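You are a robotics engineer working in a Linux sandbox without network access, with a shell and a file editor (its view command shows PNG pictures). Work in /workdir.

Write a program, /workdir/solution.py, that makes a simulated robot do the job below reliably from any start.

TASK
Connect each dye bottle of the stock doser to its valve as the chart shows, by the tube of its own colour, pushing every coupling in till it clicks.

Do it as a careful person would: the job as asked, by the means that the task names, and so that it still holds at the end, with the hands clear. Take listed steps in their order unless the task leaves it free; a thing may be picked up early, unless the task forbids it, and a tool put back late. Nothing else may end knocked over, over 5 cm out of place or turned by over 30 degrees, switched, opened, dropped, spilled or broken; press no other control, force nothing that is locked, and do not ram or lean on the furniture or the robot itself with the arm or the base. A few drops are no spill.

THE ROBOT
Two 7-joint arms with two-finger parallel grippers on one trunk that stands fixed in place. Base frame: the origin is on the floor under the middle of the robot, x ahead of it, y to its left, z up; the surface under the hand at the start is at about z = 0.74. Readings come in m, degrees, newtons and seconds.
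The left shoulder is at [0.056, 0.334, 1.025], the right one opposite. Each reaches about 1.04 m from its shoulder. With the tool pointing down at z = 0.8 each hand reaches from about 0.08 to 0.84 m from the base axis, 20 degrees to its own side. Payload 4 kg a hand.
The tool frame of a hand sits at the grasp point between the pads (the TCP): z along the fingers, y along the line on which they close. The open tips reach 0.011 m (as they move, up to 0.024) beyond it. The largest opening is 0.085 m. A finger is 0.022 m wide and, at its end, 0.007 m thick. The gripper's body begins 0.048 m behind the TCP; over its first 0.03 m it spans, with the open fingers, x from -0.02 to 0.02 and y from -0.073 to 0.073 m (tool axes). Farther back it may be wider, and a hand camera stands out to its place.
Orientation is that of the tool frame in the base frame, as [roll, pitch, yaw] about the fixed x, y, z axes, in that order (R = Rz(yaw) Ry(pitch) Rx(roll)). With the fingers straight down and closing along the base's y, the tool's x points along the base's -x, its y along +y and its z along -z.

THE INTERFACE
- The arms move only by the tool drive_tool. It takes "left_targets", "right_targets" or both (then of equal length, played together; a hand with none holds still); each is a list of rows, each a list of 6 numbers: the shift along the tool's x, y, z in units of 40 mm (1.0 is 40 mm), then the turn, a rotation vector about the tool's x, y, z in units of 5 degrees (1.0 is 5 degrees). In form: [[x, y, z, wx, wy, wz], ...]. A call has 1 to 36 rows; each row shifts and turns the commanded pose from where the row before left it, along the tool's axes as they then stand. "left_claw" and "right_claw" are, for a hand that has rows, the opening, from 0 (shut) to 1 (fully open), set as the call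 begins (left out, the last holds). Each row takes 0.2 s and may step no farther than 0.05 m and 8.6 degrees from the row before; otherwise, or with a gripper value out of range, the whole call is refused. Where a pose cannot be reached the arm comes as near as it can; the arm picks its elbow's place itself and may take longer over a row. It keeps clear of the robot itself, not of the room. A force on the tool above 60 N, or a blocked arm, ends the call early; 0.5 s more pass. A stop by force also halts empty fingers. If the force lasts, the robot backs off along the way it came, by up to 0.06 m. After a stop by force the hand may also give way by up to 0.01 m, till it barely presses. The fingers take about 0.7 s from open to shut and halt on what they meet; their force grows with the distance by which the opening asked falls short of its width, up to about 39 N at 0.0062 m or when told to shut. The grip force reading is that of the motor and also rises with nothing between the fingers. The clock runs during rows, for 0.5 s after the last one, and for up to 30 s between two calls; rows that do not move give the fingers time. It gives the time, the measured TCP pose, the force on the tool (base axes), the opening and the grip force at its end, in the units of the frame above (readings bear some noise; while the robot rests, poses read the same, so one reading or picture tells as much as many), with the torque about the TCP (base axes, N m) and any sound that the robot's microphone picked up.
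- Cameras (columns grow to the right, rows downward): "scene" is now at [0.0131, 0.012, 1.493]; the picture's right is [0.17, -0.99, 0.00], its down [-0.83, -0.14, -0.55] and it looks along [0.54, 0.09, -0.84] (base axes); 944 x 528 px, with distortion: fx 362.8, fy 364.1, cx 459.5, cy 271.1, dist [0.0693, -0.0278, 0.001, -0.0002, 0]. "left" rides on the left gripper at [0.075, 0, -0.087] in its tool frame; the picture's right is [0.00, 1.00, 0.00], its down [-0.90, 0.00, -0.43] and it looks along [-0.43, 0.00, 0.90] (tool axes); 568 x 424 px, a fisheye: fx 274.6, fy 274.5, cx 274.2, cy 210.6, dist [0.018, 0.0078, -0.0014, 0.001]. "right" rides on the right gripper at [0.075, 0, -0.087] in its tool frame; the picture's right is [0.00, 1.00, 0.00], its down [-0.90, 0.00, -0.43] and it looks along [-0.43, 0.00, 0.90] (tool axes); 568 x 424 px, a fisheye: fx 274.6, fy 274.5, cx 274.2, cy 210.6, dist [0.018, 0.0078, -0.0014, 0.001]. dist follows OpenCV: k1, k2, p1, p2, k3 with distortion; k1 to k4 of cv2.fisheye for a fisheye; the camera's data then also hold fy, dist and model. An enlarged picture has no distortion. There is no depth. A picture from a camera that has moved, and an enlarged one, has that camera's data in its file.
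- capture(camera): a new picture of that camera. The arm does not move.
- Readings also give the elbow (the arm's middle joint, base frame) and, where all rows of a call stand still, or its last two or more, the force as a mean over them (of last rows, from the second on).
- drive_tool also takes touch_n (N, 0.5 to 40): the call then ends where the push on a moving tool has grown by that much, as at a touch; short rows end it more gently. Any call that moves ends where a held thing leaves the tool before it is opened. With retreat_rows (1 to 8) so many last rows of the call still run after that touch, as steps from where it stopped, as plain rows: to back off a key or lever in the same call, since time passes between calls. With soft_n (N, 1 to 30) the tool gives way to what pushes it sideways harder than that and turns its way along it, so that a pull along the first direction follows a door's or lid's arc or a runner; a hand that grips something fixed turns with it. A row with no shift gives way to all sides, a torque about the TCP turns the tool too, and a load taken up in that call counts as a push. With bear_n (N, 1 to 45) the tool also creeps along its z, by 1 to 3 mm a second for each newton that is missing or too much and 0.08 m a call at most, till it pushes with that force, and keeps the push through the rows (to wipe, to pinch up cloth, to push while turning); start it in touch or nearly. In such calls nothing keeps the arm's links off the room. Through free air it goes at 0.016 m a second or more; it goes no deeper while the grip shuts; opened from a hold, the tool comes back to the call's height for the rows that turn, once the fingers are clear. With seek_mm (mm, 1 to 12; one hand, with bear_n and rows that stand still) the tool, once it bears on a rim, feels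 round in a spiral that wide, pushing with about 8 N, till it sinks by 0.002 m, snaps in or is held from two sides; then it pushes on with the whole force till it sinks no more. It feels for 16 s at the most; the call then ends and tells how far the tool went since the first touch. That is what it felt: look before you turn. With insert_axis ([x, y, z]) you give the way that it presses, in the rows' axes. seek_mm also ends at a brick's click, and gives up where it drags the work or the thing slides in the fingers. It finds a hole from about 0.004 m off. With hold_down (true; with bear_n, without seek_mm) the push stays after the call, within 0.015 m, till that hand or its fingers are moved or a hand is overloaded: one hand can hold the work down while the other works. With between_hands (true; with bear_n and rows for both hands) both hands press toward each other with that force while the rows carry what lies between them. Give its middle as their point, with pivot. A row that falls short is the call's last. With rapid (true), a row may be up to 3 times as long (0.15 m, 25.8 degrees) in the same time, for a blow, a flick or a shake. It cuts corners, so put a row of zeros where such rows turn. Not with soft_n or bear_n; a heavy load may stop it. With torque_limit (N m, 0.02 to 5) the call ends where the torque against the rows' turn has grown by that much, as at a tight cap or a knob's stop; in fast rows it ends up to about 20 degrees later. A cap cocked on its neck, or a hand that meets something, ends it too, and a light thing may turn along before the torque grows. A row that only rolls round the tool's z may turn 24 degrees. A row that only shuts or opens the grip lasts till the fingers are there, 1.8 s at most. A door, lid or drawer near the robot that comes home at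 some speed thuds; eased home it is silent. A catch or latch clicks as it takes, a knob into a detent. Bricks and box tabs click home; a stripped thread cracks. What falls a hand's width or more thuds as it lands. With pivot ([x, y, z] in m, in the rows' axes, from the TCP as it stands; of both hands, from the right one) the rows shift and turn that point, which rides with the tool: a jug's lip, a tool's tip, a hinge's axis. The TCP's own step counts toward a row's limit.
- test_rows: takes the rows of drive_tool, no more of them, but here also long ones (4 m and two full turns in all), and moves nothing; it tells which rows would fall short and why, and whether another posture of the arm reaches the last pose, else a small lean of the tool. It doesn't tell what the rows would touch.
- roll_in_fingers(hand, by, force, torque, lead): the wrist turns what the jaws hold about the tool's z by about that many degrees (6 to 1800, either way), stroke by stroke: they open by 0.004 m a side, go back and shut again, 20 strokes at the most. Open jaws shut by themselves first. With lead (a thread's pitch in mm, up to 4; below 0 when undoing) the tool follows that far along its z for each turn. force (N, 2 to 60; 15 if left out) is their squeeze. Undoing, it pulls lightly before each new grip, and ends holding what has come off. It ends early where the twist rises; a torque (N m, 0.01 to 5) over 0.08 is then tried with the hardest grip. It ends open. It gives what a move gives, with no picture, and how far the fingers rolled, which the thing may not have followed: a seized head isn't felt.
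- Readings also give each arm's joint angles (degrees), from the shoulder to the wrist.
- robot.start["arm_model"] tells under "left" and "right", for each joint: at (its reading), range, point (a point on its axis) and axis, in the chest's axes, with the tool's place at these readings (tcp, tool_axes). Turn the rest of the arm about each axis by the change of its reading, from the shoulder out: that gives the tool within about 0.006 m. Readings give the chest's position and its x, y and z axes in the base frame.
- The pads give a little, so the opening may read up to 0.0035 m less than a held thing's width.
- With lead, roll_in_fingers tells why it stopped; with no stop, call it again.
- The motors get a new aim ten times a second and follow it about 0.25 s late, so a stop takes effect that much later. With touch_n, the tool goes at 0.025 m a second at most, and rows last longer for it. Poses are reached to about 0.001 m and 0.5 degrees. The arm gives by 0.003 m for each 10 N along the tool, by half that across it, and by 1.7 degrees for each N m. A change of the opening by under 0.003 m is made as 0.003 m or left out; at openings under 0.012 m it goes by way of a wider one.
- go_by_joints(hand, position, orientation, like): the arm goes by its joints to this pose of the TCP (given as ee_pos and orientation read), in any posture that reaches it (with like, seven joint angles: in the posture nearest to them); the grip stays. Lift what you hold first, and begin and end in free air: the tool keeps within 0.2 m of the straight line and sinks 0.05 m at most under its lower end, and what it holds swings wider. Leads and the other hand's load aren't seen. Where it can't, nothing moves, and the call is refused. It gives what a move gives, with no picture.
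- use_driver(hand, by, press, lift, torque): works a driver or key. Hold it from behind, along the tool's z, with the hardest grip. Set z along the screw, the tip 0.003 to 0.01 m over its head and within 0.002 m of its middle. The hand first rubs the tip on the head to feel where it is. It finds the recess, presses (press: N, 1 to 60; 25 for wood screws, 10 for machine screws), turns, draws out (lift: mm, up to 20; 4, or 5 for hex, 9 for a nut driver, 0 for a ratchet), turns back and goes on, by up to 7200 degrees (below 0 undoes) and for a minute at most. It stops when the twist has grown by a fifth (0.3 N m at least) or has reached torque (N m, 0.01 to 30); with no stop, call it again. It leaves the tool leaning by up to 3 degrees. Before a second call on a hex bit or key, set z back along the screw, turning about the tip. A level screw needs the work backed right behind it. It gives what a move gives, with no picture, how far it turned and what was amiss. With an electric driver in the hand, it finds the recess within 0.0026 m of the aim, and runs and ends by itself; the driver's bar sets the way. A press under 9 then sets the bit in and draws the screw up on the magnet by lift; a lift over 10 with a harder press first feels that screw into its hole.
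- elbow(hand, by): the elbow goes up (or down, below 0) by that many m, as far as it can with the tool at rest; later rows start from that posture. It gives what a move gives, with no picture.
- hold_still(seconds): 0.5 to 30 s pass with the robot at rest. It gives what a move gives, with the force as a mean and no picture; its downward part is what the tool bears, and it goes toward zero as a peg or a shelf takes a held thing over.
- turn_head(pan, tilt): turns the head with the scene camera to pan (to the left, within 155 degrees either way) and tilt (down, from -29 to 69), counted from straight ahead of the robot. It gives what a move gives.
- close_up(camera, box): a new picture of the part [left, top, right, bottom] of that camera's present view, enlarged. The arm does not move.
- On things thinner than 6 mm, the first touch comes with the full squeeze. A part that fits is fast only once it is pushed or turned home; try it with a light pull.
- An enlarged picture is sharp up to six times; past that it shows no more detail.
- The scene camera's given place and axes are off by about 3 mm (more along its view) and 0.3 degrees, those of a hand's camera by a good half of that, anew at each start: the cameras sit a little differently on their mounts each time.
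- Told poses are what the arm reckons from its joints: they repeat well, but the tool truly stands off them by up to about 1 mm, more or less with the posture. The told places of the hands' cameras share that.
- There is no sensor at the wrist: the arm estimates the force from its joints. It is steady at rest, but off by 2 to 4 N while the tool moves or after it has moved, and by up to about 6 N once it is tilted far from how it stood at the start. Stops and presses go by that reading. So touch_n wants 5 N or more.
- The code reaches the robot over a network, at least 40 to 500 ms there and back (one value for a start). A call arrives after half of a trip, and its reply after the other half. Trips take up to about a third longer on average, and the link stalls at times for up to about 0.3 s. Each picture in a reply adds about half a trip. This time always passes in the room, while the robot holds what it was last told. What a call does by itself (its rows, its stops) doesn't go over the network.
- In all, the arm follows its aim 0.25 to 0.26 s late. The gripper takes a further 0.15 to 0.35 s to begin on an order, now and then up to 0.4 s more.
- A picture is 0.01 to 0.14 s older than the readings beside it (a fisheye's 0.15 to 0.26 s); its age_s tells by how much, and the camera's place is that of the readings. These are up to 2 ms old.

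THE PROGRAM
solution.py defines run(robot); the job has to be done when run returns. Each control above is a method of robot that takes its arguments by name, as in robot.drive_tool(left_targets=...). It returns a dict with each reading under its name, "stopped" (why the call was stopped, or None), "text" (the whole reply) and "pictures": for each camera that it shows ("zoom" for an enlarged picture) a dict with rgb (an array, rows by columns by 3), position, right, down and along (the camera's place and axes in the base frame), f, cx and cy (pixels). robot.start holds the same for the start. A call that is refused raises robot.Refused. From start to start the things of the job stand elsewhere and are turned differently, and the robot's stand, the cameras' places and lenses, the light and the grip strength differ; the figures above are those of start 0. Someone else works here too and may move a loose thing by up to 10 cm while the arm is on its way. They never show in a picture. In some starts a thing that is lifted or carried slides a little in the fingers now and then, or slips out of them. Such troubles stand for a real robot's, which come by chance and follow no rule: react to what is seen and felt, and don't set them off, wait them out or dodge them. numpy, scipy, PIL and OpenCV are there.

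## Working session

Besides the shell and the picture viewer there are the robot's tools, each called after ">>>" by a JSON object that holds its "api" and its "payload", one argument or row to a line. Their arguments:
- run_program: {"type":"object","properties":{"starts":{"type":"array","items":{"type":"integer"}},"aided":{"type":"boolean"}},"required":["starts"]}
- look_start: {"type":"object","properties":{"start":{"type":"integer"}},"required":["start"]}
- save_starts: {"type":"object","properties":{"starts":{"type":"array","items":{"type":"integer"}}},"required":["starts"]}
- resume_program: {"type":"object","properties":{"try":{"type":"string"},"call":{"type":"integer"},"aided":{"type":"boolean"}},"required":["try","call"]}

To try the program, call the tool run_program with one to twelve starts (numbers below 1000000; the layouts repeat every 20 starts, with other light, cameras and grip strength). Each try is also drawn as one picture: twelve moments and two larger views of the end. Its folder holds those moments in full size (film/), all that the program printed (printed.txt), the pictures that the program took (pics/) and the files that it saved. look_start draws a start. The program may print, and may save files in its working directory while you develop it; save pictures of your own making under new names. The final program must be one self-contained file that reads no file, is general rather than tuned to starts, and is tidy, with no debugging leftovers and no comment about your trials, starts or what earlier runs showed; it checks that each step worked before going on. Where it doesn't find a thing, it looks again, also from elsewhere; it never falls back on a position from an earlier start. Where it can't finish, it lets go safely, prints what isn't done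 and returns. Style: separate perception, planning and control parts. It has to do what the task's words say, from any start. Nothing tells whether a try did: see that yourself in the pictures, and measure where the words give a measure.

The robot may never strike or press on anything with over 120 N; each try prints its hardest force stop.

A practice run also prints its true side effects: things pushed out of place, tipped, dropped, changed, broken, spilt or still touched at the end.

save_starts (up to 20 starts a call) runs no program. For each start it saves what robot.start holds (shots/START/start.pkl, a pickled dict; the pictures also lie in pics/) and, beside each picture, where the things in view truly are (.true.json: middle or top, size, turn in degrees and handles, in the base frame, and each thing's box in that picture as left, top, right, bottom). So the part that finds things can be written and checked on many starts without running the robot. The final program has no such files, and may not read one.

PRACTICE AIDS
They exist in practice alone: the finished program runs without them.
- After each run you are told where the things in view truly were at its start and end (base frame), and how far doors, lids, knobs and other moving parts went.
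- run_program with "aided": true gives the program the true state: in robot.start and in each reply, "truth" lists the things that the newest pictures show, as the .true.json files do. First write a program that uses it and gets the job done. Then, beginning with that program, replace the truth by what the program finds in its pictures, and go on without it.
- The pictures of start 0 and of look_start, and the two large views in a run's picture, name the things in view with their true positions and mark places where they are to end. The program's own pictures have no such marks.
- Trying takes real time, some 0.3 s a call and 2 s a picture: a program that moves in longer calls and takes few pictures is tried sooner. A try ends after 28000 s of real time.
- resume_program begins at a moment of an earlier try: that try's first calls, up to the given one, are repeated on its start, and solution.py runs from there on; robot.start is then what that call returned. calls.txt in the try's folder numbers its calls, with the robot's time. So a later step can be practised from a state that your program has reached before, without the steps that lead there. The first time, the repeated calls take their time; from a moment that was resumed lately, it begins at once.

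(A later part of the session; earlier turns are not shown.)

```bash
cd /workdir && cat src/b_see.py
```

```text
# ----------------------------------------------------------------------------------------------
# Perception
# ----------------------------------------------------------------------------------------------

def sample(image, pixels):
    """Bilinear values of an image at an array of (column, row) pixels."""
    flat = np.asarray(pixels, np.float32).reshape(-1, 2)
    count, width = len(flat), 1024
    padded = np.zeros((-(-count // width) * width, 2), np.float32)
    padded[:count] = flat
    values = cv2.remap(image, padded.reshape(-1, width, 2), None, cv2.INTER_LINEAR,
                       borderMode=cv2.BORDER_REPLICATE)
    return values.reshape((-1,) + image.shape[2:])[:count].reshape(
        np.shape(pixels)[:-1] + image.shape[2:])


class Picture:
    """A picture with its camera's model; `shift` corrects the camera's told place."""

    def __init__(self, data, shift=0.0):
        self.rgb = np.asarray(data["rgb"], np.float32)
        self.size = np.array(self.rgb.shape[1::-1])
        self.position = np.array(data["position"], float) + shift
        self.axes = np.stack([data["right"], data["down"], data["along"]], 1).astype(float)
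        self.focal = np.array([data["f"], data.get("fy", data["f"])], float)
        self.centre = np.array([data["cx"], data["cy"]], float)
        self.model = data.get("model")
        self.dist = data.get("dist")

    def project(self, points):
        local = (np.asarray(points) - self.position) @ self.axes
        if self.model == "fisheye":
            radius = np.maximum(np.linalg.norm(local[..., :2], axis=-1, keepdims=True), 1e-9)
            angle = np.arctan2(radius, local[..., 2:])
            bent = angle * (1 + sum(k * angle ** (2 * i + 2) for i, k in enumerate(self.dist)))
            return local[..., :2] / radius * bent * self.focal + self.centre
        flat = local[..., :2] / np.maximum(local[..., 2:], 1e-6)
        if self.dist is not None:
            k1, k2, p1, p2, k3 = self.dist
            x, y = flat[..., 0], flat[..., 1]
            true_r2 = x * x + y * y
            r2 = np.minimum(true_r2, 2.5)
            gain = 1 + k1 * r2 + k2 * r2 ** 2 + k3 * r2 ** 3
            flat = np.stack([x * gain + 2 * p1 * x * y + p2 * (true_r2 + 2 * x * x),
                             y * gain + 2 * p2 * x * y + p1 * (true_r2 + 2 * y * y)], -1)
        return flat * self.focal + self.centre

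    def contains(self, pixels, margin=1):
        return np.all((pixels >= margin) & (pixels <= self.size - 1 - margin), -1)

    def colours(self, points):
        return sample(self.rgb, self.project(points))

    def box(self, points):
        """The part of this picture that shows the points, as close_up takes it."""
        pixels = self.project(points).reshape(-1, 2)
        low = np.clip(pixels.min(0), 0, self.size - 40)
        high = np.clip(pixels.max(0), low + 40, self.size)
        return [int(value) for value in (*low, *high)]


def deepened(rgb):
    """A picture in which yellow that glare has washed out is deep again."""
    green, blueness = rgb[..., 1], rgb[..., 2] / (rgb[..., 1] + 1)
    usual = np.median(blueness[green >= np.median(green)])
    glare = ramp(green, 215, 235) * ramp(blueness / usual, 0.92, 0.85)
    return rgb * (1 - np.multiply.outer(glare, np.float32([0.0, 0.0, 0.65])))


def dye_maps(ratio):
    """How far each pixel has each dye's colour (0 to 1), from its colour over the local white."""
    red, green, blue = np.moveaxis(ratio, -1, 0)
    top = np.maximum(ratio.max(-1), 0.25)
    chroma = (ratio.max(-1) - ratio.min(-1)) / top
    return {"red": ramp((red - np.maximum(green, blue)) / top, 0.22, 0.50),
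            "yellow": ramp((np.minimum(red, green) - blue) / top, 0.15, 0.40),
            "blue": ramp((blue - np.maximum(red, green)) / top, 0.15, 0.40),
            "black": ramp(ratio.max(-1), 0.66, 0.42) * ramp(chroma, 0.45, 0.30)}


def dye_of(colour, white):
    """The dye that a patch shows against a white nearby, or None."""
    shares = dye_maps(np.reshape(colour / np.maximum(white, 1), (1, 3)))
    name = max(shares, key=lambda key: shares[key][0])
    return name if shares[name][0] > 0.15 else None


def local_white(rgb, reach):
    """The background's colour, with everything darker and narrower than `reach` pixels gone."""
    shrink = max(1, reach // 14)
    small = cv2.resize(rgb, None, fx=1 / shrink, fy=1 / shrink, interpolation=cv2.INTER_AREA) + 1
    kernel = cv2.getStructuringElement(cv2.MORPH_ELLIPSE, (reach // shrink | 1,) * 2)
    lowest = small.min(-1, keepdims=True)
    level = cv2.blur(cv2.morphologyEx(lowest, cv2.MORPH_CLOSE, kernel), (3, 3))[..., None]
    plain = np.minimum(lowest / level, 1) ** 12 + 1e-9
    hue = cv2.GaussianBlur(np.concatenate([small / lowest * plain, plain], -1), (0, 0),
                           reach / shrink / 5)
    return np.maximum(cv2.resize(level * hue[..., :3] / hue[..., 3:], rgb.shape[1::-1]), 20)


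@dataclass(frozen=True)
class Doser:
    """The middle of the foot of the doser's face, and the heading that leads into its sockets."""
    x: float
    y: float
    heading: float

    @property
    def axes(self):
        return np.stack([unit(self.heading + 90), -unit(self.heading), UP])

    def world(self, local):
        return np.asarray(local) @ self.axes + (self.x, self.y, TABLE_Z)

    def local(self, world):
        return (np.asarray(world) - (self.x, self.y, TABLE_Z)) @ self.axes.T

    def socket(self, slot, out=0.0):
        return self.world((slot, out, SOCKET_HEIGHT))

    def corners(self, box):
        return self.world(grid(*zip(*box)))


def plug_box(slot):
    """The room that a plugged coupling takes, in the doser's frame."""
    return ((slot - BODY_RADIUS, 0.0, SOCKET_HEIGHT - BODY_RADIUS),
            (slot + BODY_RADIUS, BODY_FRONT - FERRULE_END, SOCKET_HEIGHT + BODY_RADIUS))


def face_ring(slot, radius, count=8):
    turn = np.linspace(0, 2 * np.pi, count, endpoint=False)
    return np.stack([slot + radius * np.cos(turn), 0 * turn,
                     SOCKET_HEIGHT + radius * np.sin(turn)], 1)


def guess_dosers(picture):
    """Likely doser poses, best first, from its row of rings and its blue valve block."""
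    ratio = picture.rgb / local_white(picture.rgb, int(picture.focal[0] * 0.05))
    ink = np.clip(1 - ratio.min(-1), 0, 0.7)
    red, _, blue = np.moveaxis(picture.rgb, -1, 0)
    block = np.clip((blue - red) / (blue + 20) / 0.5, 0, 1)
    rings = np.concatenate([face_ring(slot, 0.0115) for slot in BOTTLE_SLOTS])
    bare = grid(np.array(BOTTLE_SLOTS) - 0.026, [0.0], SOCKET_HEIGHT + np.array([-0.01, 0, 0.01]))
    bare = np.concatenate([bare, grid(BOTTLE_SLOTS, [-0.012], [0.066])])
    top = grid(np.array(VALVE_SLOTS[:3]) - 0.024, [-0.015, -0.035, -0.06], [0.09])
    plate = grid(np.array(VALVE_SLOTS[:3]) - 0.024, [0.0], [0.02, 0.045, 0.07])

    def score(poses):
        origin = np.c_[poses[:, :2], np.full(len(poses), TABLE_Z)][:, None]
        left, out = unit(poses[:, 2] + 90)[:, None], -unit(poses[:, 2])[:, None]

        def values(image, local):
            points = origin + local[:, :1] * left + local[:, 1:2] * out + local[:, 2:] * UP
            return sample(image, picture.project(points))

        each = values(ink, rings).reshape(len(poses), len(BOTTLE_SLOTS), -1).mean(2)
        return (0.5 * (each.mean(1) + each.min(1)) - values(ink, bare).mean(1)
                + 0.3 * (values(block, top).mean(1) - values(block, plate).mean(1)))

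    across = span(-0.7, 0.7, 0.004)
    places = grid(span(0.25, 1.0, 0.004), across, [TABLE_Z + SOCKET_HEIGHT])
    redness = sample(ratio[..., 0] - ratio[..., 1], picture.project(places))
    redness = cv2.GaussianBlur(redness.reshape(-1, len(across)), (0, 0), 2.5)
    peaks = np.flatnonzero((redness == ndimage.maximum_filter(redness, 7)) & (redness > 0.04))
    found = []
    for peak in peaks[np.argsort(-redness.ravel()[peaks])][:25]:
        trials = grid(BOTTLE_SLOTS, span(-60, 60, 1.5))
        poses = np.c_[places[peak, :2] - trials[:, :1] * unit(trials[:, 1] + 90)[:, :2],
                      trials[:, 1]]
        pose, value = climb(score, poses[np.argmax(score(poses))], (0.003, 0.003, 1.0), 3)
        found.append((value, Doser(*pose)))
    return [doser for value, doser in sorted(found, key=lambda item: -item[0]) if value > 0.25]


def find_hole(picture, doser, slot, reach):
    """The pixel of a socket's open hole within `reach` of where it should be, or None."""
    step, half = 0.0004, 0.0064
    if not picture.contains(picture.project(doser.socket(slot)), 6):
        return None
    offsets = span(-reach - half, reach + half, step)
    local = grid(slot + offsets, [0.0], SOCKET_HEIGHT + offsets)
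    patch = picture.colours(doser.world(local)).mean(-1).reshape(len(offsets), -1)
    ring = span(-half, half, step)
    radius = np.hypot(*np.meshgrid(ring, ring))
    model = np.clip((radius - 0.003) / 0.0018, 0, 1).astype(np.float32)
    match = cv2.matchTemplate(patch, model, cv2.TM_CCOEFF_NORMED,
                              mask=(radius <= half).astype(np.float32))
    match = np.nan_to_num(match, nan=0.0, posinf=0.0, neginf=0.0)
    row, column = np.unravel_index(np.argmax(match), match.shape)
    window = patch[row:row + len(ring), column:column + len(ring)]
    rim = np.median(window[(radius > 0.005) & (radius <= half)])
    if match[row, column] < 0.78 or window[radius < 0.002].mean() > 0.75 * rim:
        return None
    middle = len(ring) // 2
    return picture.project(doser.world((slot + offsets[row + middle], 0.0,
                                        SOCKET_HEIGHT + offsets[column + middle])))


def fit_doser(pictures, guess, slots, reach):
    """The doser's pose from the open holes that the pictures show, and how many agree with it."""
    seen = [(picture, slot, find_hole(picture, guess, slot, reach))
            for picture in pictures for slot in slots]
    seen = [item for item in seen if item[2] is not None]
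    if not seen:
        return guess, 0

    def misses(pose):
        doser = Doser(*pose)
        return np.array([(picture.project(doser.socket(slot)) - pixel) / picture.focal
                         * np.linalg.norm(doser.socket(slot) - picture.position)
                         for picture, slot, pixel in seen])

    def residuals(pose):
        return np.r_[misses(pose).ravel() / 0.0007, (pose[2] - guess.heading) / 3.0]

    pose = least_squares(residuals, (guess.x, guess.y, guess.heading), loss="soft_l1",
                         x_scale=(0.001, 0.001, 0.3)).x
    return Doser(*pose), int((np.linalg.norm(misses(pose), axis=1) < 0.002).sum())


def read_letter(mask):
    """A, B, C or D from the holes in an upright letter's mask, or None."""
    labels, count = ndimage.label(mask, np.ones((3, 3)))
    if not count:
        return None
    sizes = np.bincount(labels.ravel())[1:]
    letter = labels == 1 + np.argmax(sizes)
    letter = letter[ndimage.find_objects(letter.astype(int))[0]]
    holes, _ = ndimage.label(ndimage.binary_fill_holes(letter) & ~letter)
    holes = [box for index, box in enumerate(ndimage.find_objects(holes), 1)
             if (holes == index).sum() > 0.004 * letter.size]
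    height, width = letter.shape
    if len(holes) == 2:
        return "B"
    if len(holes) == 1:
        foot = letter[int(0.88 * height):, int(0.42 * width):int(0.58 * width)]
        return "D" if foot.mean() > 0.5 else "A"
    mouth = letter[int(0.45 * height):int(0.55 * height), width // 2:]
    return "C" if not holes and mouth.size and mouth.mean() < 0.3 else None


def read_sockets(picture, doser):
    """The slots of the bottles by their ring's colour and of the valves by their letter."""
    slots = {}
    for slot in BOTTLE_SLOTS:
        ring = picture.colours(doser.world(face_ring(slot, 0.0115, 16)))
        face = picture.colours(doser.world(face_ring(slot, 0.019, 16)))
        slots[dye_of(np.median(ring, 0), np.median(face, 0))] = slot
    across, down = span(0.016, -0.016, -0.0004), span(0.083, 0.046, -0.0004)
    for slot in VALVE_SLOTS:
        local = grid(down, [0.0], slot + across)[:, ::-1]
        patch = picture.colours(doser.world(local)).mean(-1).reshape(len(down), -1)
        slots[read_letter(patch < np.percentile(patch, [3, 70]).mean())] = slot
    slots.pop(None, None)
    return slots


def read_chart(picture, doser):
    """The valve's letter for each dye, from the blue tiles and the coloured links above them."""
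    across, down = span(0.36, -0.36, -0.0008), span(0.36, 0.02, -0.0008)
    points = doser.world(grid(down, [-0.24], across)[:, ::-1])
    sheet = picture.colours(points).reshape(len(down), -1, 3)
    white = local_white(sheet, 90)
    ratio = sheet / white
    labels, _ = ndimage.label(ndimage.binary_opening(ratio[..., 2] - ratio[..., 0] > 0.18,
                                                     np.ones((3, 3))))
    plan = {}
    for index, (rows, columns) in enumerate(ndimage.find_objects(labels), 1):
        tile = split_tile(labels[rows, columns] == index)
        if tile is None:
            continue
        corners = tile + (columns.start, rows.start)
        square = np.float32([(0, 0), (80, 0), (80, 80), (0, 80)]) + (0, 110)
        flat = cv2.warpPerspective(sheet, cv2.getPerspectiveTransform(np.float32(corners),
                                                                      np.float32(square)), (80, 190))
        face = flat[116:184, 6:74, 0]
        letter = read_letter(face > np.percentile(face, [20, 95]).mean())
        paper = np.median(flat[40:100, np.r_[2:14, 66:78]].reshape(-1, 3), 0)
        link = flat[50:100, 28:52]
        link = link[np.arange(len(link)), link.min(-1).argmin(1)]
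        dye = dye_of(np.median(link, 0), paper)
        if letter and dye:
            plan.setdefault(dye, set()).add(letter)
    return {dye: letters.pop() for dye, letters in plan.items() if len(letters) == 1}


def split_tile(mask):
    """The corners (clockwise from top left) of the lettered tile at the foot of a blob, or None."""
    if min(mask.shape) < 30:
        return None
    filled = ndimage.binary_fill_holes(mask)
    solid = cv2.morphologyEx(np.pad(filled, 14).astype(np.uint8), cv2.MORPH_OPEN,
                             np.ones((27, 27), np.uint8))[14:-14, 14:-14]
    labels, count = ndimage.label(solid)
    if not count:
        return None
    lowest = labels == 1 + np.argmax([box[0].stop for box in ndimage.find_objects(labels)])
    if not 0.1 < (lowest & ~mask).sum() / lowest.sum() < 0.6:
        return None
    points = np.argwhere(lowest)[:, ::-1].astype(float)
    corners = np.array([points[np.argmax(points @ way)]
                        for way in ((-1, -1), (1, -1), (1, 1), (-1, 1))])
    sides = np.linalg.norm(corners - np.roll(corners, 1, 0), axis=1)
    return corners if sides.max() < min(1.7 * sides.min(), 130) else None
```

```bash
cd /workdir && cat src/c_see.py src/d_see.py
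```

```text
@dataclass(frozen=True, eq=False)
class Piece:
    """A straight piece of a tube or coupling: its middle, and its heading and dip toward the pin."""
    colour: str
    centre: np.ndarray
    heading: float
    dip: float = 0.0

    def at(self, along, aside=0.0):
        return (self.centre + np.multiply.outer(along, direction(self.heading, self.dip))
                + np.multiply.outer(aside, unit(self.heading + 90)))

    def part(self, along):
        return Piece(self.colour, self.at(along), self.heading, self.dip)

    def local(self, points):
        """How far points lie along its axis and beside it, as seen from above."""
        offset = np.asarray(points)[..., :2] - self.centre[:2]
        return offset @ unit(self.heading)[:2], offset @ unit(self.heading + 90)[:2]


@dataclass(frozen=True, eq=False)
class Coupling(Piece):
    """A coupling, placed by the middle of its body; `score` tells how well it fits the pictures."""
    score: float = 0.0

    @property
    def height(self):
        """How high its lowest point lies above the table."""
        edges = self.at(np.array([BODY_REAR, BODY_FRONT - 0.003, PIN_TIP]))[:, 2]
        return (edges - (BODY_RADIUS, BODY_RADIUS, PIN_RADIUS)).min() - TABLE_Z

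    def covers(self, points, margin):
        """Which points lie, seen from above, on its body or within a margin of it."""
        along, aside = self.local(points)
        return ((along > BODY_REAR - margin) & (along < BODY_FRONT + margin)
                & (np.abs(aside) < BODY_RADIUS + margin))

    def body_beads(self):
        """Its body's skin as the middles of beads that are as thick as a tube."""
        turns = np.radians(np.arange(0.0, 360.0, 30.0))[:, None]
        ring = np.cos(turns) * unit(self.heading + 90) + np.sin(turns) * direction(
            self.heading, self.dip - 90)
        axis = self.at(span(BODY_REAR + TUBE_RADIUS, BODY_FRONT - TUBE_RADIUS, 0.0025))
        return (axis[:, None] + (BODY_RADIUS - TUBE_RADIUS) * ring).reshape(-1, 3)

    def beads(self):
        return np.r_[self.body_beads(), self.at(span(FERRULE_END, PIN_TIP - TUBE_RADIUS, 0.001))]


class TableView:
    """A picture redrawn as seen from straight above, in the plane of the lying couplings' axes.

    `blockers` are sets of points whose hulls hide the table from the camera.
    """
    LEVEL = TABLE_Z + BODY_RADIUS
    BODY = grid(span(-0.011, 0.014, 0.005), span(-0.0075, 0.0075, 0.00375))
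    FLANKS = grid(span(-0.009, 0.009, 0.006), [-0.011, -0.0097, 0.0097, 0.011])
    ENDS = np.r_[grid([0.0195, 0.021], [-0.006, 0.0, 0.006]),
                 grid([-0.0165, -0.018], [-0.007, 0.007]), [(-0.0185, 0.0)] * 2]
    PIN = grid(span(0.023, 0.043, 0.004), [0.0])
    PIN_SIDES = grid(span(0.023, 0.041, 0.003), [-0.003, -0.001, 0.001, 0.003])
    TUBE = grid(span(-0.037, -0.025, 0.004), [-0.001, 0.001])

    def __init__(self, picture, middle, half, step, blockers):
        self.camera = picture.position
        self.step, self.origin = step, np.asarray(middle[:2]) - half
        xs, ys = (np.arange(0, 2 * extent, step) for extent in np.broadcast_to(half, 2))
        self.points = (grid(xs, ys, [self.LEVEL]) + (*self.origin, 0)).reshape(len(xs), len(ys), 3)
        pixels = picture.project(self.points)
        self.rgb = deepened(sample(picture.rgb, pixels))
        white = local_white(self.rgb, int(0.044 / step))
        self.ratio = self.rgb / white
        self.valid = picture.contains(pixels) & ~self._hidden(blockers)
        lit = white.max(-1) > 0.3 * np.median(white.max(-1)[self.valid])
        self.dyes = {colour: share * (self.valid & lit)
                     for colour, share in dye_maps(self.ratio).items()}
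        self.tint = np.clip(sum(self.dyes.values()), 0, 1)
        grey = self.blurred(self.ratio.mean(-1), 0.0005)
        self.slopes = np.dstack([cv2.Sobel(grey, cv2.CV_32F, *way) / (8000 * step)
                                 for way in ((0, 1), (1, 0))])

    def _hidden(self, blockers):
        hidden = np.zeros(self.rgb.shape[:2], np.uint8)
        for points in blockers:
            lowered = np.minimum(points, (np.inf, np.inf, self.camera[2] - 0.02))
            outline = self.cells(self.flat(lowered))
            cv2.fillConvexPoly(hidden, cv2.convexHull(np.int32(outline)), 1)
        return cv2.dilate(hidden, np.ones((int(0.008 / self.step) | 1,) * 2, np.uint8)) > 0

    def blurred(self, image, radius):
        return cv2.GaussianBlur(image, (0, 0), radius / self.step)

    def flat(self, points):
        """Where the camera's rays through these points pass the view's plane."""
        rays = points - self.camera
        return self.camera + rays * (self.LEVEL - self.camera[2]) / rays[..., 2:]

    def cells(self, points):
        return ((np.asarray(points)[..., :2] - self.origin) / self.step)[..., ::-1]

    def warp(self, corner, step):
        """The affine map to the view's cells from those of a level grid with this corner."""
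        first, second = self.cells(self.flat(np.array([corner, corner + (step, step, 0)])))
        return np.c_[np.diag(second - first), first]

    def read(self, image, points):
        return sample(np.asarray(image, np.float32), self.cells(points))

    def fit(self, colour, poses):
        """How well poses (x, y, z, heading, dip) fit a coupling of this colour."""
        centre, left, reach = poses[:, :3], unit(poses[:, 3] + 90), 0.01
        middle = self.cells(self.flat(centre))
        frame = np.float32(np.stack([(self.cells(self.flat(centre + reach * way)) - middle) / reach
                                     for way in (direction(poses[:, 3], poses[:, 4]), left)]
                                    + [middle], 1))

        def values(image, model):
            return sample(image, np.float32(np.c_[model, np.ones(len(model))]) @ frame)

        dye = self.dyes[colour]
        sideways = values(self.slopes, self.PIN_SIDES) @ np.float32(left[:, :2, None])
        streaks = np.abs(np.median(sideways.reshape(len(poses), -1, 4), 1)).mean(1)
        return (values(dye, self.BODY).mean(1) - 0.45 * values(dye, self.FLANKS).mean(1)
                - 0.45 * values(dye, self.ENDS).mean(1) + 0.3 * values(dye, self.TUBE).mean(1)
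                - 0.2 * values(self.tint, self.PIN).mean(1) + 0.25 * np.minimum(streaks / 0.08, 1))

    def couplings(self, colour, count, least=0.8):
        """Up to `count` couplings of a colour, taken to lie flat on the table, best first."""
        stride = max(1, round(0.002 / self.step))
        filled = self.blurred(self.dyes[colour], 0.004)[::stride, ::stride].ravel()
        order = np.argsort(-filled)[:min(1500, (filled > 0.6).sum())]
        if not len(order) or not count:
            return []
        places = self.points[::stride, ::stride].reshape(-1, 3)[order]
        turns = grid(np.arange(-180.0, 180.0, 10.0), [0.0])
        poses = np.c_[np.repeat(places, len(turns), 0), np.tile(turns, (len(places), 1))]
        values, found = self.fit(colour, poses), []
        while len(found) < count and values.max() > least - 0.2:
            first = np.argmax(values)
            pose, value = climb(partial(self.fit, colour), poses[first], (0.001, 0.001, 0, 3, 0), 3)
            coupling = Coupling(colour, pose[:3], wrap(pose[3]), 0.0, value)
            values[first] = values[coupling.covers(poses, 0.006)] = 0
            if value > least:
                found.append(coupling)
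        return found

    def trace(self, coupling):
        """Points 5 mm apart along the tube that leaves a coupling, as far as it can be followed."""
        dye = self.blurred(self.dyes[coupling.colour], 0.0012)
        others = np.float32(self.tint - self.dyes[coupling.colour] > 0.5)
        bends, strides = grid(span(-36, 36, 3), span(-24, 24, 12)).T, span(0.004, 0.02, 0.004)
        point = self.flat(coupling.at(FERRULE_END - 0.005))
        heading, path, unseen = coupling.heading + 180, [point], 0
        while len(path) * 0.005 < TUBE_LENGTH - 0.01 and unseen < 6:
            ways = heading + bends[0][:, None] + bends[1][:, None] * (strides - 0.004) / 0.016
            probes = point + np.cumsum(0.004 * unit(ways), 1)
            fit = (self.read(dye, probes) + 0.3 * self.read(others, probes)).mean(1)
            heading += bends[0][np.argmax(fit - 0.003 * np.abs(bends[0])
                                          - 0.002 * np.abs(bends[1]))]
            point = point + 0.005 * unit(heading)
            unseen = 0 if self.read(dye, point) > 0.3 else unseen + 1
            path.append(point)
        return np.array(path[:max(len(path) - unseen, 1)])

    def tubes(self, couplings):
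        """The mask of the tubes, without these couplings' bodies and the shadows beside things."""
        tinted = sum(self.dyes[colour] for colour in COLOURS if colour != "black") > 0.5
        smooth = self.blurred(self.ratio, 0.0007)
        dark = (self.dyes["black"] > 0.9) & (smooth[..., 2] > 1.01 * smooth[..., 0])
        dark &= ~ndimage.binary_dilation(tinted, iterations=round(0.002 / self.step))
        mask = ndimage.binary_opening(tinted | dark, np.ones((round(0.002 / self.step),) * 2))
        for coupling in couplings:
            mask &= ~coupling.covers(self.points, 0.004)
        return mask


class CloseView:
    """A patch of the table, seen from several sides, so that heights can be told."""
    HALF, STEP = 0.07, 0.001
    HEIGHTS = TABLE_Z + span(-0.0035, 0.0645, 0.002)

    def __init__(self, views, middle):
        self.views, self.middle = views, middle
        self.couplings = [found for colour in COLOURS for found in self._couplings(colour)]
        self.tubes = self._tubes()

    def _fit(self, colour, poses):
        return np.mean([view.fit(colour, poses) for view in self.views], 0)

    def _raised(self, guess, camera):
        """A coupling moved along a camera's ray to where all the views agree best."""
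        fit = partial(self._fit, guess.colour)
        ray = (camera - guess.centre) / (camera[2] - guess.centre[2])
        trials = grid(span(-0.02, 0.05, 0.002), guess.heading + span(-9, 9, 3), span(-30, 30, 10))
        poses = np.c_[guess.centre + trials[:, :1] * ray, trials[:, 1:]]
        pose, value = climb(fit, poses[np.argmax(fit(poses))], (0.0006, 0.0006, 0.0012, 1.5, 4), 3)
        return Coupling(guess.colour, pose[:3], wrap(pose[3]), pose[4], value)

    def _settled(self, coupling):
        """A coupling that nearly lies on the table, set down on it."""
        level = replace(coupling, dip=coupling.dip if abs(coupling.dip) > 4 else 0.0)
        if not -0.007 < level.height < 0.003:
            return coupling
        start = (*(level.centre - level.height * UP), level.heading, level.dip)
        pose, _ = climb(partial(self._fit, level.colour), start, (0.0005, 0.0005, 0, 1, 0), 2)
        return replace(level, centre=pose[:3], heading=wrap(pose[3]))

    def _couplings(self, colour):
        found = []
        for view in self.views:
            for guess in view.couplings(colour, 2, 0.65):
                if any(other.covers(guess.centre + other.centre - view.flat(other.centre), -0.003)
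                       and abs(wrap(other.heading - guess.heading)) < 15 for other in found):
                    continue
                found.append(self._raised(guess, view.camera))
        best = []
        for find in sorted(found, key=lambda item: -item.score):
            if find.score > 0.75 and not any(other.covers(find.centre, 0.005) for other in best):
                best.append(find)
        return [self._settled(coupling) for coupling in best[:2]]

    def _ridges(self, view):
        """For each colour: a view's tube middles, where it may miss tubes, and miss low ones."""
        blind = np.zeros((len(COLOURS), *view.valid.shape), np.uint8)
        for coupling in self.couplings:
            outline = cv2.convexHull(np.int32(view.cells(view.flat(coupling.body_beads()))))
            for colour in (coupling.colour, "black"):
                cv2.polylines(blind[COLOURS.index(colour)], [outline], True, 1,
                              round(0.007 / view.step))
            cv2.fillConvexPoly(blind[COLOURS.index(coupling.colour)], outline, 1)
        blind = np.dstack(blind | ~view.valid)
        ridges = view.blurred(np.dstack([view.dyes[colour] for colour in COLOURS]) * (1 - blind),
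                              0.002)
        crossed = ramp(ridges.sum(-1, keepdims=True) - ridges, 0.1, 0.4)
        return [ridges] + [np.maximum(ridges, 0.4 * np.maximum(crossed, unseen))
                           for unseen in (blind, blind.max(-1, keepdims=True))]

    def _tubes(self):
        """For each colour, points on its tubes' middle lines that the views agree on."""
        count = round(2 * self.HALF / self.STEP)
        corners = np.c_[np.tile(self.middle[:2] - self.HALF, (len(self.HEIGHTS), 1)), self.HEIGHTS]
        warps = {view: [view.warp(corner, self.STEP) for corner in corners] for view in self.views}

        def spread(view, image):
            return np.array([cv2.warpAffine(image, warp, (count, count),
                                            flags=cv2.INTER_LINEAR | cv2.WARP_INVERSE_MAP)
                             for warp in warps[view]])

        def best_on_ray(view):
            return spread(view, np.max([cv2.warpAffine(layer, warp, view.valid.shape[::-1])
                                        for layer, warp in zip(agreed, warps[view])], 0))

        shown, possible, if_low = np.swapaxes([[spread(view, image) for image in self._ridges(view)]
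                                               for view in self.views], 0, 1)
        low = self.HEIGHTS < TABLE_Z + 2 * BODY_RADIUS
        possible[:, low] = if_low[:, low]
        agreed = possible.mean(0) * ((shown > 0.42).sum(0) >= 2) * (possible.min(0) > 0.3)
        peaks = ((agreed > 0) & (agreed > 0.97 * ndimage.maximum_filter(agreed, (11, 3, 3, 1)))
                 & (np.sum([agreed > 0.95 * best_on_ray(view) for view in self.views], 0) >= 2))
        layer, row, column, colour = np.nonzero(peaks)
        points = corners[layer] + self.STEP * np.c_[row, column, 0 * row]
        points[points[:, 2] < TABLE_Z + 0.0035, 2] = TABLE_Z + TUBE_RADIUS
        return {name: points[(colour == index) & (layer > 0)] for index, name in enumerate(COLOURS)}

    def coupling_like(self, seen):
        """The coupling that was seen from afar, or None."""
        same = [found for found in self.couplings if found.colour == seen.colour
                and level_distance(found.centre, seen.centre) < 0.03
                and abs(wrap(found.heading - seen.heading)) < 35]
        return min(same, key=lambda found: level_distance(found.centre, seen.centre), default=None)

    def pieces_like(self, seen, reach):
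        """Straight pieces of tube within reach of a piece that run the same way."""
        cloud, pieces = self.tubes[seen.colour], []
        for point in cloud[level_distance(cloud, seen.centre) < reach]:
            around = cloud[np.linalg.norm(cloud - point, axis=1) < 0.012]
            centre = around.mean(0)
            if len(around) < 12 or any(np.linalg.norm(centre - piece.centre) < 0.007
                                       for piece in pieces):
                continue
            _, spread, (way, *_) = np.linalg.svd(around - centre, full_matrices=False)
            way *= np.sign(way @ unit(seen.heading))
            if spread[1] < 0.35 * spread[0] and way @ unit(seen.heading) > 0.75:
                pieces.append(Piece(seen.colour, centre, heading_of(way),
                                    -np.degrees(np.arcsin(way[2]))))
        return pieces

    def beads(self, piece, own):
        """All that lies round a piece, but for its own line of tube and its `own` coupling."""
        parts = [*self.tubes.items(),
                 *((other.colour, other.beads()) for other in self.couplings if other is not own)]
        way, beads = direction(piece.heading, piece.dip), []
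        for colour, points in parts:
            offset = points - piece.centre
            along = offset @ way
            apart = np.linalg.norm((offset - np.outer(along, way)) * (1, 1, 0.6), axis=1)
            beads.append(points[(colour != piece.colour) | (apart > 0.004 + 0.1 * np.abs(along))])
        beads = np.concatenate(beads)
        return beads[level_distance(beads, piece.centre) < 0.045]


@dataclass(frozen=True)
class Scene:
    """What lies on the table: loose couplings, plugged ones by slot, and the tubes from each."""
    view: TableView
    loose: list
    plugged: dict
    traces: dict

    def ends(self, colour):
        return [end for end in self.traces if end.colour == colour]

    def partner(self, piece):
        return next((end for end in self.ends(piece.colour) if end is not piece), None)


def doser_blockers(doser, plugged):
    return [doser.corners(box) for box in (*DOSER_BOXES, *map(plug_box, plugged))]


def table_view(picture, doser, plugged, hands):
    """The table before the doser, as far as the doser and the hands don't hide it."""
    return TableView(picture, doser.world((-0.04, 0.2, 0)), np.array([0.32, 0.47]), 0.001,
                     hands + doser_blockers(doser, plugged))


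def read_scene(views, doser, dyes):
    """The scene with these dyes in the sockets; each colour comes from the view that shows most."""
    plugged = {slot: Coupling(dye, doser.socket(slot, BODY_FRONT), doser.heading)
               for slot, dye in dyes.items()}
    traces = {}
    for colour in COLOURS:
        finds = {view: view.couplings(colour, 2 - list(dyes.values()).count(colour))
                 for view in views}
        best = max(finds, key=lambda view: len(finds[view]))
        traces.update({end: best.trace(end) for end in finds[best]})
    loose = list(traces)
    traces.update({end: views[0].trace(end) for end in plugged.values()})
    return Scene(views[0], loose, plugged, traces)


def camera_aside(picture, pose):
    """How far beside its told place a hand camera stands, from the symmetry of the fingers."""
    step = 0.0002
    across, along = span(-0.045, 0.045, step), span(-0.004, FINGER_TIP, step)
    patch = picture.colours(pose.world(grid([PAD_HALF_WIDTH], across, along)))
    patch = np.log(patch.max(-1) + 10).reshape(len(across), -1)
    slope = np.clip(ndimage.gaussian_filter(patch, 1.5, order=(1, 0)), -0.05, 0.05)
    middle, reach = len(across) // 2, int(0.038 / step)
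    shifts = np.arange(-30, 31)
    windows = [slope[middle + shift - reach:middle + shift + reach + 1] for shift in shifts]
    return -step * shifts[np.argmin([(window * window[::-1]).sum() for window in windows])]


def read_hold(picture, pose, hold, colour):
    """How far a held coupling lies ahead of where it is thought to be, and how far its pin dips.

    Three edges cross its middle line: tube to ferrule, ferrule to body, and body to pin.
    The play of the camera's mount shows as a small shift with an opposite dip; that is taken off.
    The dip is rather told too large, since a pin goes in more easily from above than from below.
    """
    edges = np.array([(-0.022, TUBE_RADIUS), (-0.014, FERRULE_RADIUS), (0.0132, 0.0075)])
    level = Rotation.from_euler("y", -hold.lean, degrees=True).as_matrix() * (-1, 1, -1)

    def points(along, aside, up):
        return pose.world(hold.offset + np.stack([along, aside, up], -1) @ level)

    line = picture.project(points(*grid(span(-0.045, 0.045, 0.0001), span(-0.0012, 0.0012, 0.0004),
                                        [0.005]).T)).reshape(-1, 7, 2)
    rgb = np.log(sample(deepened(picture.rgb), line).mean(1) + 12)
    grey = rgb.min(-1) - (colour != "black") * rgb.max(-1)
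    slope = ndimage.gaussian_filter1d(grey, 4, order=1) * 10
    ahead, dip = grid(span(-0.012, 0.012, 0.0002), np.radians(span(-24, 24, 1))).T[..., None]
    along = ahead + edges[:, 0] * np.cos(dip) + edges[:, 1] * np.sin(dip)
    up = edges[:, 1] * np.cos(dip) - edges[:, 0] * np.sin(dip)
    steps = np.interp(picture.project(points(along, 0 * up, up))[..., 1], line[:, 3, 1], slope)
    best = np.argmax(np.tanh(steps * (1, -1, 1) / 0.6).sum(1))
    ahead, dip = ahead[best, 0], np.degrees(dip[best, 0])
    play = np.clip(ahead, -0.004, 0.004)
    return ahead - 0.75 * play, 0.85 * (dip + 500 * play) + 1.2
```

```bash
cd /workdir && cat dev/build.sh && cat dev/debug_tail.py && cat dev/resume.py && ls dev && tail -60 solution.py
```

```text
#!/bin/bash
cd /workdir
if [ "$1" = final ]; then cat src/*.py > solution.py; else cat src/*.py dev/debug_tail.py > solution.py; fi
python -m py_compile solution.py && (python -m pyflakes solution.py 2>/dev/null | grep -v '_P' ); wc -l solution.py


# ---------------- development only ----------------
import pickle as _pk, traceback as _tb, time as _time
_LOG = []
class _Proxy:
    def __init__(s, robot):
        s._r = robot; s.start = robot.start; s.Refused = robot.Refused; s.n = 0; s.truth = []; s._d = None
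    def __getattr__(s, name):
        def call(**kw):
            try:
                r = getattr(s._r, name)(**kw)
            except s.Refused as e:
                _LOG.append((name, kw, e.args)); print('REFUSED', name, e); raise
            s.n += 1
            q = {k: v for k, v in r.items() if k != 'pictures'}
            q['pictures'] = {c: {k: v for k, v in p.items() if k != 'rgb'} for c, p in (r.get('pictures') or {}).items()}
            _LOG.append((name, kw, q))
            if r.get('truth'):
                s.truth = r['truth']
                for t in s.truth:
                    if t['name'] == 'stock doser' and (t['centre'], t['yaw']) != getattr(s, '_d', None):
                        s._d = t['centre'], t['yaw']; _note(f'  #{s.n} doser truth {s._d}')
            if name in ('drive_tool', 'go_by_joints'):
                ex = [l for l in r['text'].split('\n') if not l.startswith(('left', 'right', 'chest', 'head', 'time'))]
                if ex or r['stopped']: _note(f'  #{s.n} t={r["time_s"]} {r["stopped"]} {ex}')
            return r
        return call
_NOTES = []
def _note(t): _NOTES.append(t)
def _fmt(x):
    if isinstance(x, Piece): return f'{x.colour}({x.centre[0]:.3f},{x.centre[1]:.3f},{x.centre[2]:.4f},{x.heading:.0f},{x.dip:.0f},s{getattr(x,"score",0):.2f})'
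    if isinstance(x, Grasp): return f'G(r{x.handle.radius*1e3:.1f},d{(FINGER_TIP-x.pose.local(x.handle.piece.centre)[2])*1e3:.1f},l{x.pose.lean:.0f},r{x.pose.roll:.0f},o{x.opening*1e3:.0f},c{x.cost:.2f})'
    if isinstance(x, Hold): return f'H({x.offset[0]*1e3:.1f},{x.offset[2]*1e3:.1f},{x.lean:.1f})'
    if isinstance(x, Pose): return f'P({x.position[0]:.4f},{x.position[1]:.4f},{x.position[2]:.4f},{x.heading:.1f},{x.lean:.1f})'
    if isinstance(x, list) and x and isinstance(x[0], Grasp): return f'{len(x)}x' + _fmt(x[0])
    if isinstance(x, (list, tuple)): return '[' + ' '.join(map(_fmt, x)) + ']'
    if isinstance(x, Picture): return 'pic'
    if isinstance(x, CloseView): return 'close'
    if isinstance(x, Step): return f'<{x.key[-1]} {_fmt(x.piece)} {x.slot}>'
    if isinstance(x, Doser): return f'D({x.x:.4f},{x.y:.4f},{x.heading:.2f})'
    if isinstance(x, np.ndarray): return str(np.round(x, 4))
    if isinstance(x, float): return f'{x:.4g}'
    return str(x)
def _trace(cls, name, after=None):
    f = getattr(cls, name)
    def g(self, *a, **k):
        n0 = _P.n
        if name in ('do', 'press_home'):
            _STATES[n0] = dict(doser=(self.doser.x, self.doser.y, self.doser.heading), links=self.links, plugged=dict(self.plugged), unseated=dict(self.unseated), table=self.table, offsets={k: v.copy() for k, v in self.eyes.offsets.items()}, setbacks=Counter(self.setbacks), failed=list(self.failed_grasps))
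        try:
            r = f(self, *a, **k)
        except Trouble as e:
            _note(f'#{n0}-{_P.n} {name}{_fmt(a)} TROUBLE {e} ' + (after(self, a, None) if after else '')); raise
        _note(f'#{n0}-{_P.n} {name}{_fmt(a)} -> {_fmt(r)} ' + (after(self, a, r) if after else ''))
        return r
    setattr(cls, name, g)
_STATES = {}
def _err(c):
    T = [t for t in _P.truth if t['name'] == c.colour + ' coupling']
    if not T: return ''
    t = min(T, key=lambda t: level_distance(t['centre'], c.at(0.0115))); e = (c.at(0.0115) - t['centre']) * 1e3
    return f'err({e@unit(c.heading):.1f},{e@unit(c.heading+90):.1f},{e[2]:.1f},tilt{t["tilt"]:.0f},dip{c.dip:.0f})'
def _hand(self, a, r):
    h = a[0]; R = self.arms.reading
    return f'{_fmt(self.arms.pose(h))} w{R[h+"_width"]} g{R[h+"_grip_force"]} F{R[h+"_contact_force"]} t{R["time_s"]}'
def _holderr(self, a, r):
    if not r: return ''
    P = self.arms.pose(a[0]); f = lambda H: _err(Piece(a[2], P.world(H.offset), P.heading, H.lean - P.lean))
    return f'geo {f(a[1])} new {f(r[1])} read {_fmt(read_hold(r[0], P, a[1], a[2]))}'
def _pushes(self, a, r):
    out = []; u = unit(self.doser.heading)
    for n, kw, q in _LOG[::-1]:
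        if 'pivot' not in kw: break
        out.append(-(np.array(q[a[0] + '_contact_force']) - self.arms.free_force) @ u)
    return f'n{len(out)} peak{max(out):.0f} gap{1e3*gap_at(self.doser, self.arms.pose(a[0]), a[1]):.1f} {"click" if self.arms.clicked else "NOCLICK"}'
for _n, _a in dict(
        find_doser=lambda s, a, r: _fmt(s.doser),
        measure_doser=lambda s, a, r: _fmt(s.doser) + _fmt(list(s.eyes.offsets.values())) + str([(t["centre"], t["yaw"]) for t in _P.truth if t["name"] == "stock doser"]),
        survey=lambda s, a, r: f'plugged {sorted(s.scene.plugged)} ' + ' '.join(_fmt(c) + f'L{len(s.scene.traces[c])}' for c in s.scene.loose) if s.scene else '',
        choose_grasp=None, check_hold=_holderr, push_home=_pushes, do=None, look_closely=None,
        choose_hand=None, pick=lambda s, a, r: _hand(s, a, r) + ' ' + _err(a[1].handle.piece), carry=_hand, lay_down=_hand, plug_in=_hand, enter=_hand, leave_in=_hand, withdraw=_hand, hold_doser=_hand, press_home=None, let_go=_hand).items():
    if hasattr(Job, _n): _trace(Job, _n, _a)
_run = run
def run(robot):
    global _P
    _P = _Proxy(robot); t = _time.process_time()
    try:
        _run(_P)
    except Exception:
        _tb.print_exc(); print('CRASH')
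    finally:
        _note(f'cpu {_time.process_time()-t:.0f}')
        if type(robot).__name__ != 'Replay':
            _pk.dump(({k: v for k, v in robot.start.items() if k != 'pictures'}, _LOG), open('log.pkl', 'wb'))
            _pk.dump(_STATES, open('states.pkl', 'wb'))
            open('notes.txt', 'w').write('\n'.join(_NOTES) + '\n')
# usage: resume.py RUN N ; appends to solution.py the job's state at the start of the do() that began after call N
import sys,pickle,base64
d=f'/workdir/runs/{sys.argv[1]}'; S=pickle.load(open(d+'/states.pkl','rb')); st,LOG=pickle.load(open(d+'/log.pkl','rb'))
n=int(sys.argv[2]); assert n in S, sorted(S)
blob=base64.b64encode(pickle.dumps((S[n],{k:st[k] for k in ('arm_model','chest position','chest axes')}))).decode()
open('/workdir/solution.py','a').write(f'''
import base64 as _b
_S, _ST = _pk.loads(_b.b64decode("{blob}"))
_init = Reach.__init__
Reach.__init__ = lambda s, start, hand: _init(s, _ST, hand)
def _resume(self):
    _P.n = {n}; _P.start.update(_ST)
    self.doser = Doser(*_S['doser']); self.links = _S['links']; self.plugged = _S['plugged']; self.unseated = _S.get('unseated', {{}}); self.table = _S['table']
    self.eyes.offsets = _S['offsets']; self.setbacks = _S['setbacks']; self.failed_grasps = _S['failed']
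    self.arms.rest(); self.arms.headings = {{h: parking(h).heading for h in SIDES}}
    self.eyes.overview = self.eyes.look('scene')
    self.survey()
    for _ in range(int({sys.argv[3] if len(sys.argv)>3 else 26})):
        if not self.missing() or not self.work():
            return
        self.survey()
Job.run = _resume
''')
print('resume at call',n)
base.py
brief.py
build.sh
calls.py
debug_tail.py
ld.py
lib_all.py
lk.py
looks.py
meas.py
montage.py
notes.py
resume.py
sheet.py
slips.py
src_020
sv.py
t_all.py
t_black.py
t_cal.py
t_close.py
t_coup.py
t_cross.py
t_depth.py
t_doser.py
t_drift.py
t_enter.py
t_enter2.py
t_feat.py
t_glare.py
t_grasp.py
t_herr.py
t_hold.py
t_hold2.py
t_hold3.py
t_hold4.py
t_jam.py
t_lay.py
t_plan.py
t_push.py
t_reach.py
t_rows.py
t_scene.py
t_steps.py
t_sun.py
t_sun2.py
t_surv.py
tile.py
tri.py

class Eyes:
    """Takes pictures, and corrects the cameras' told places."""

    def __init__(self, robot, arms):
        self.robot, self.arms = robot, arms
        self.offsets = {camera: np.zeros(3) for camera in ("scene", *SIDES)}
        self.overview = None

    def _picture(self, camera, data):
        axes = np.eye(3) if camera == "scene" else self.arms.axes(camera)
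        return Picture(data, axes @ self.offsets[camera])

    def look(self, camera):
        self.arms.rest()
        return self._picture(camera, self.robot.capture(camera=camera)["pictures"][camera])

    def zoom(self, camera, box):
        return self._picture(camera, self.robot.close_up(camera=camera, box=box)["pictures"]["zoom"])

    def turn_head(self, pan, tilt):
        self.arms.note(self.robot.turn_head(pan=pan, tilt=tilt))
        self.overview = self.look("scene")

    def zoom_scene(self, points):
        return self.zoom("scene", self.overview.box(points))

    def zoom_fingers(self, hand, box=(194, 200, 354, 360)):
        """A picture along the fingers, by which the hand's camera is also centred anew."""
        self.arms.rest()
        picture, pose = self.zoom(hand, list(box)), self.arms.pose(hand)
        aside = camera_aside(picture, pose)
        self.offsets[hand][1] += aside
        picture.position += aside * pose.axes[:, 1]
        return picture



WIGGLES = ((1.5, 0), (1.5, 1.2), (1.5, -1.2), (3, 0), (0, 1.5), (0, -1.5), (-1.5, 0), (3, 1.5), (3, -1.5), (4.5, 0), (-3, 0), (0, 0))
def run(robot):
    arms = Arms.__new__(Arms); arms.robot, arms.reading = robot, robot.start
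    arms.headings = dict.fromkeys(SIDES, 0.0); arms.free_force, arms.clicked = np.zeros(3), False
    hand = max(SIDES, key=lambda h: robot.start[h + "_grip_force"])
    P0 = arms.pose(hand); ahead, left = unit(P0.heading), unit(P0.heading + 90); B = np.array([ahead, left, UP])
    offset = [0.0, 0.0, 0.019]; tilt = np.zeros(2); k = 0
    force = arms.load(hand); push = -force @ ahead
    print(hand, P0, force)
    for _ in range(24):
        change = np.zeros(2)
        if push > 19:
            if k == len(WIGGLES): break
            change = np.array(WIGGLES[k]) - tilt; tilt += change; k += 1
        turn = -change[0] * left + change[1] * UP
        shift = (0.002 if push < 23 else 0.0) * ahead + 0.0002 * (force - (force @ ahead) * ahead) + np.cross(np.radians(turn), -0.035 * ahead)
        A = arms.axes(hand)
        r = arms.drive(hand, [np.r_[shift @ A / 0.04, turn @ A / 5].tolist()], pivot=offset)
        force = arms.load(hand); push = -force @ ahead; P = arms.pose(hand)
        print('tilt', tilt, 'p', (B @ (P.world(offset) - P0.world(offset)) * 1e3).round(1), 'lean %.1f yaw %.1f' % (P.lean - P0.lean, P.heading - P0.heading), 'F', (B @ force).round(), 'CLICK' if arms.clicked else '')
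        if arms.clicked or r['stopped']: break
    robot.capture(camera='scene')
```

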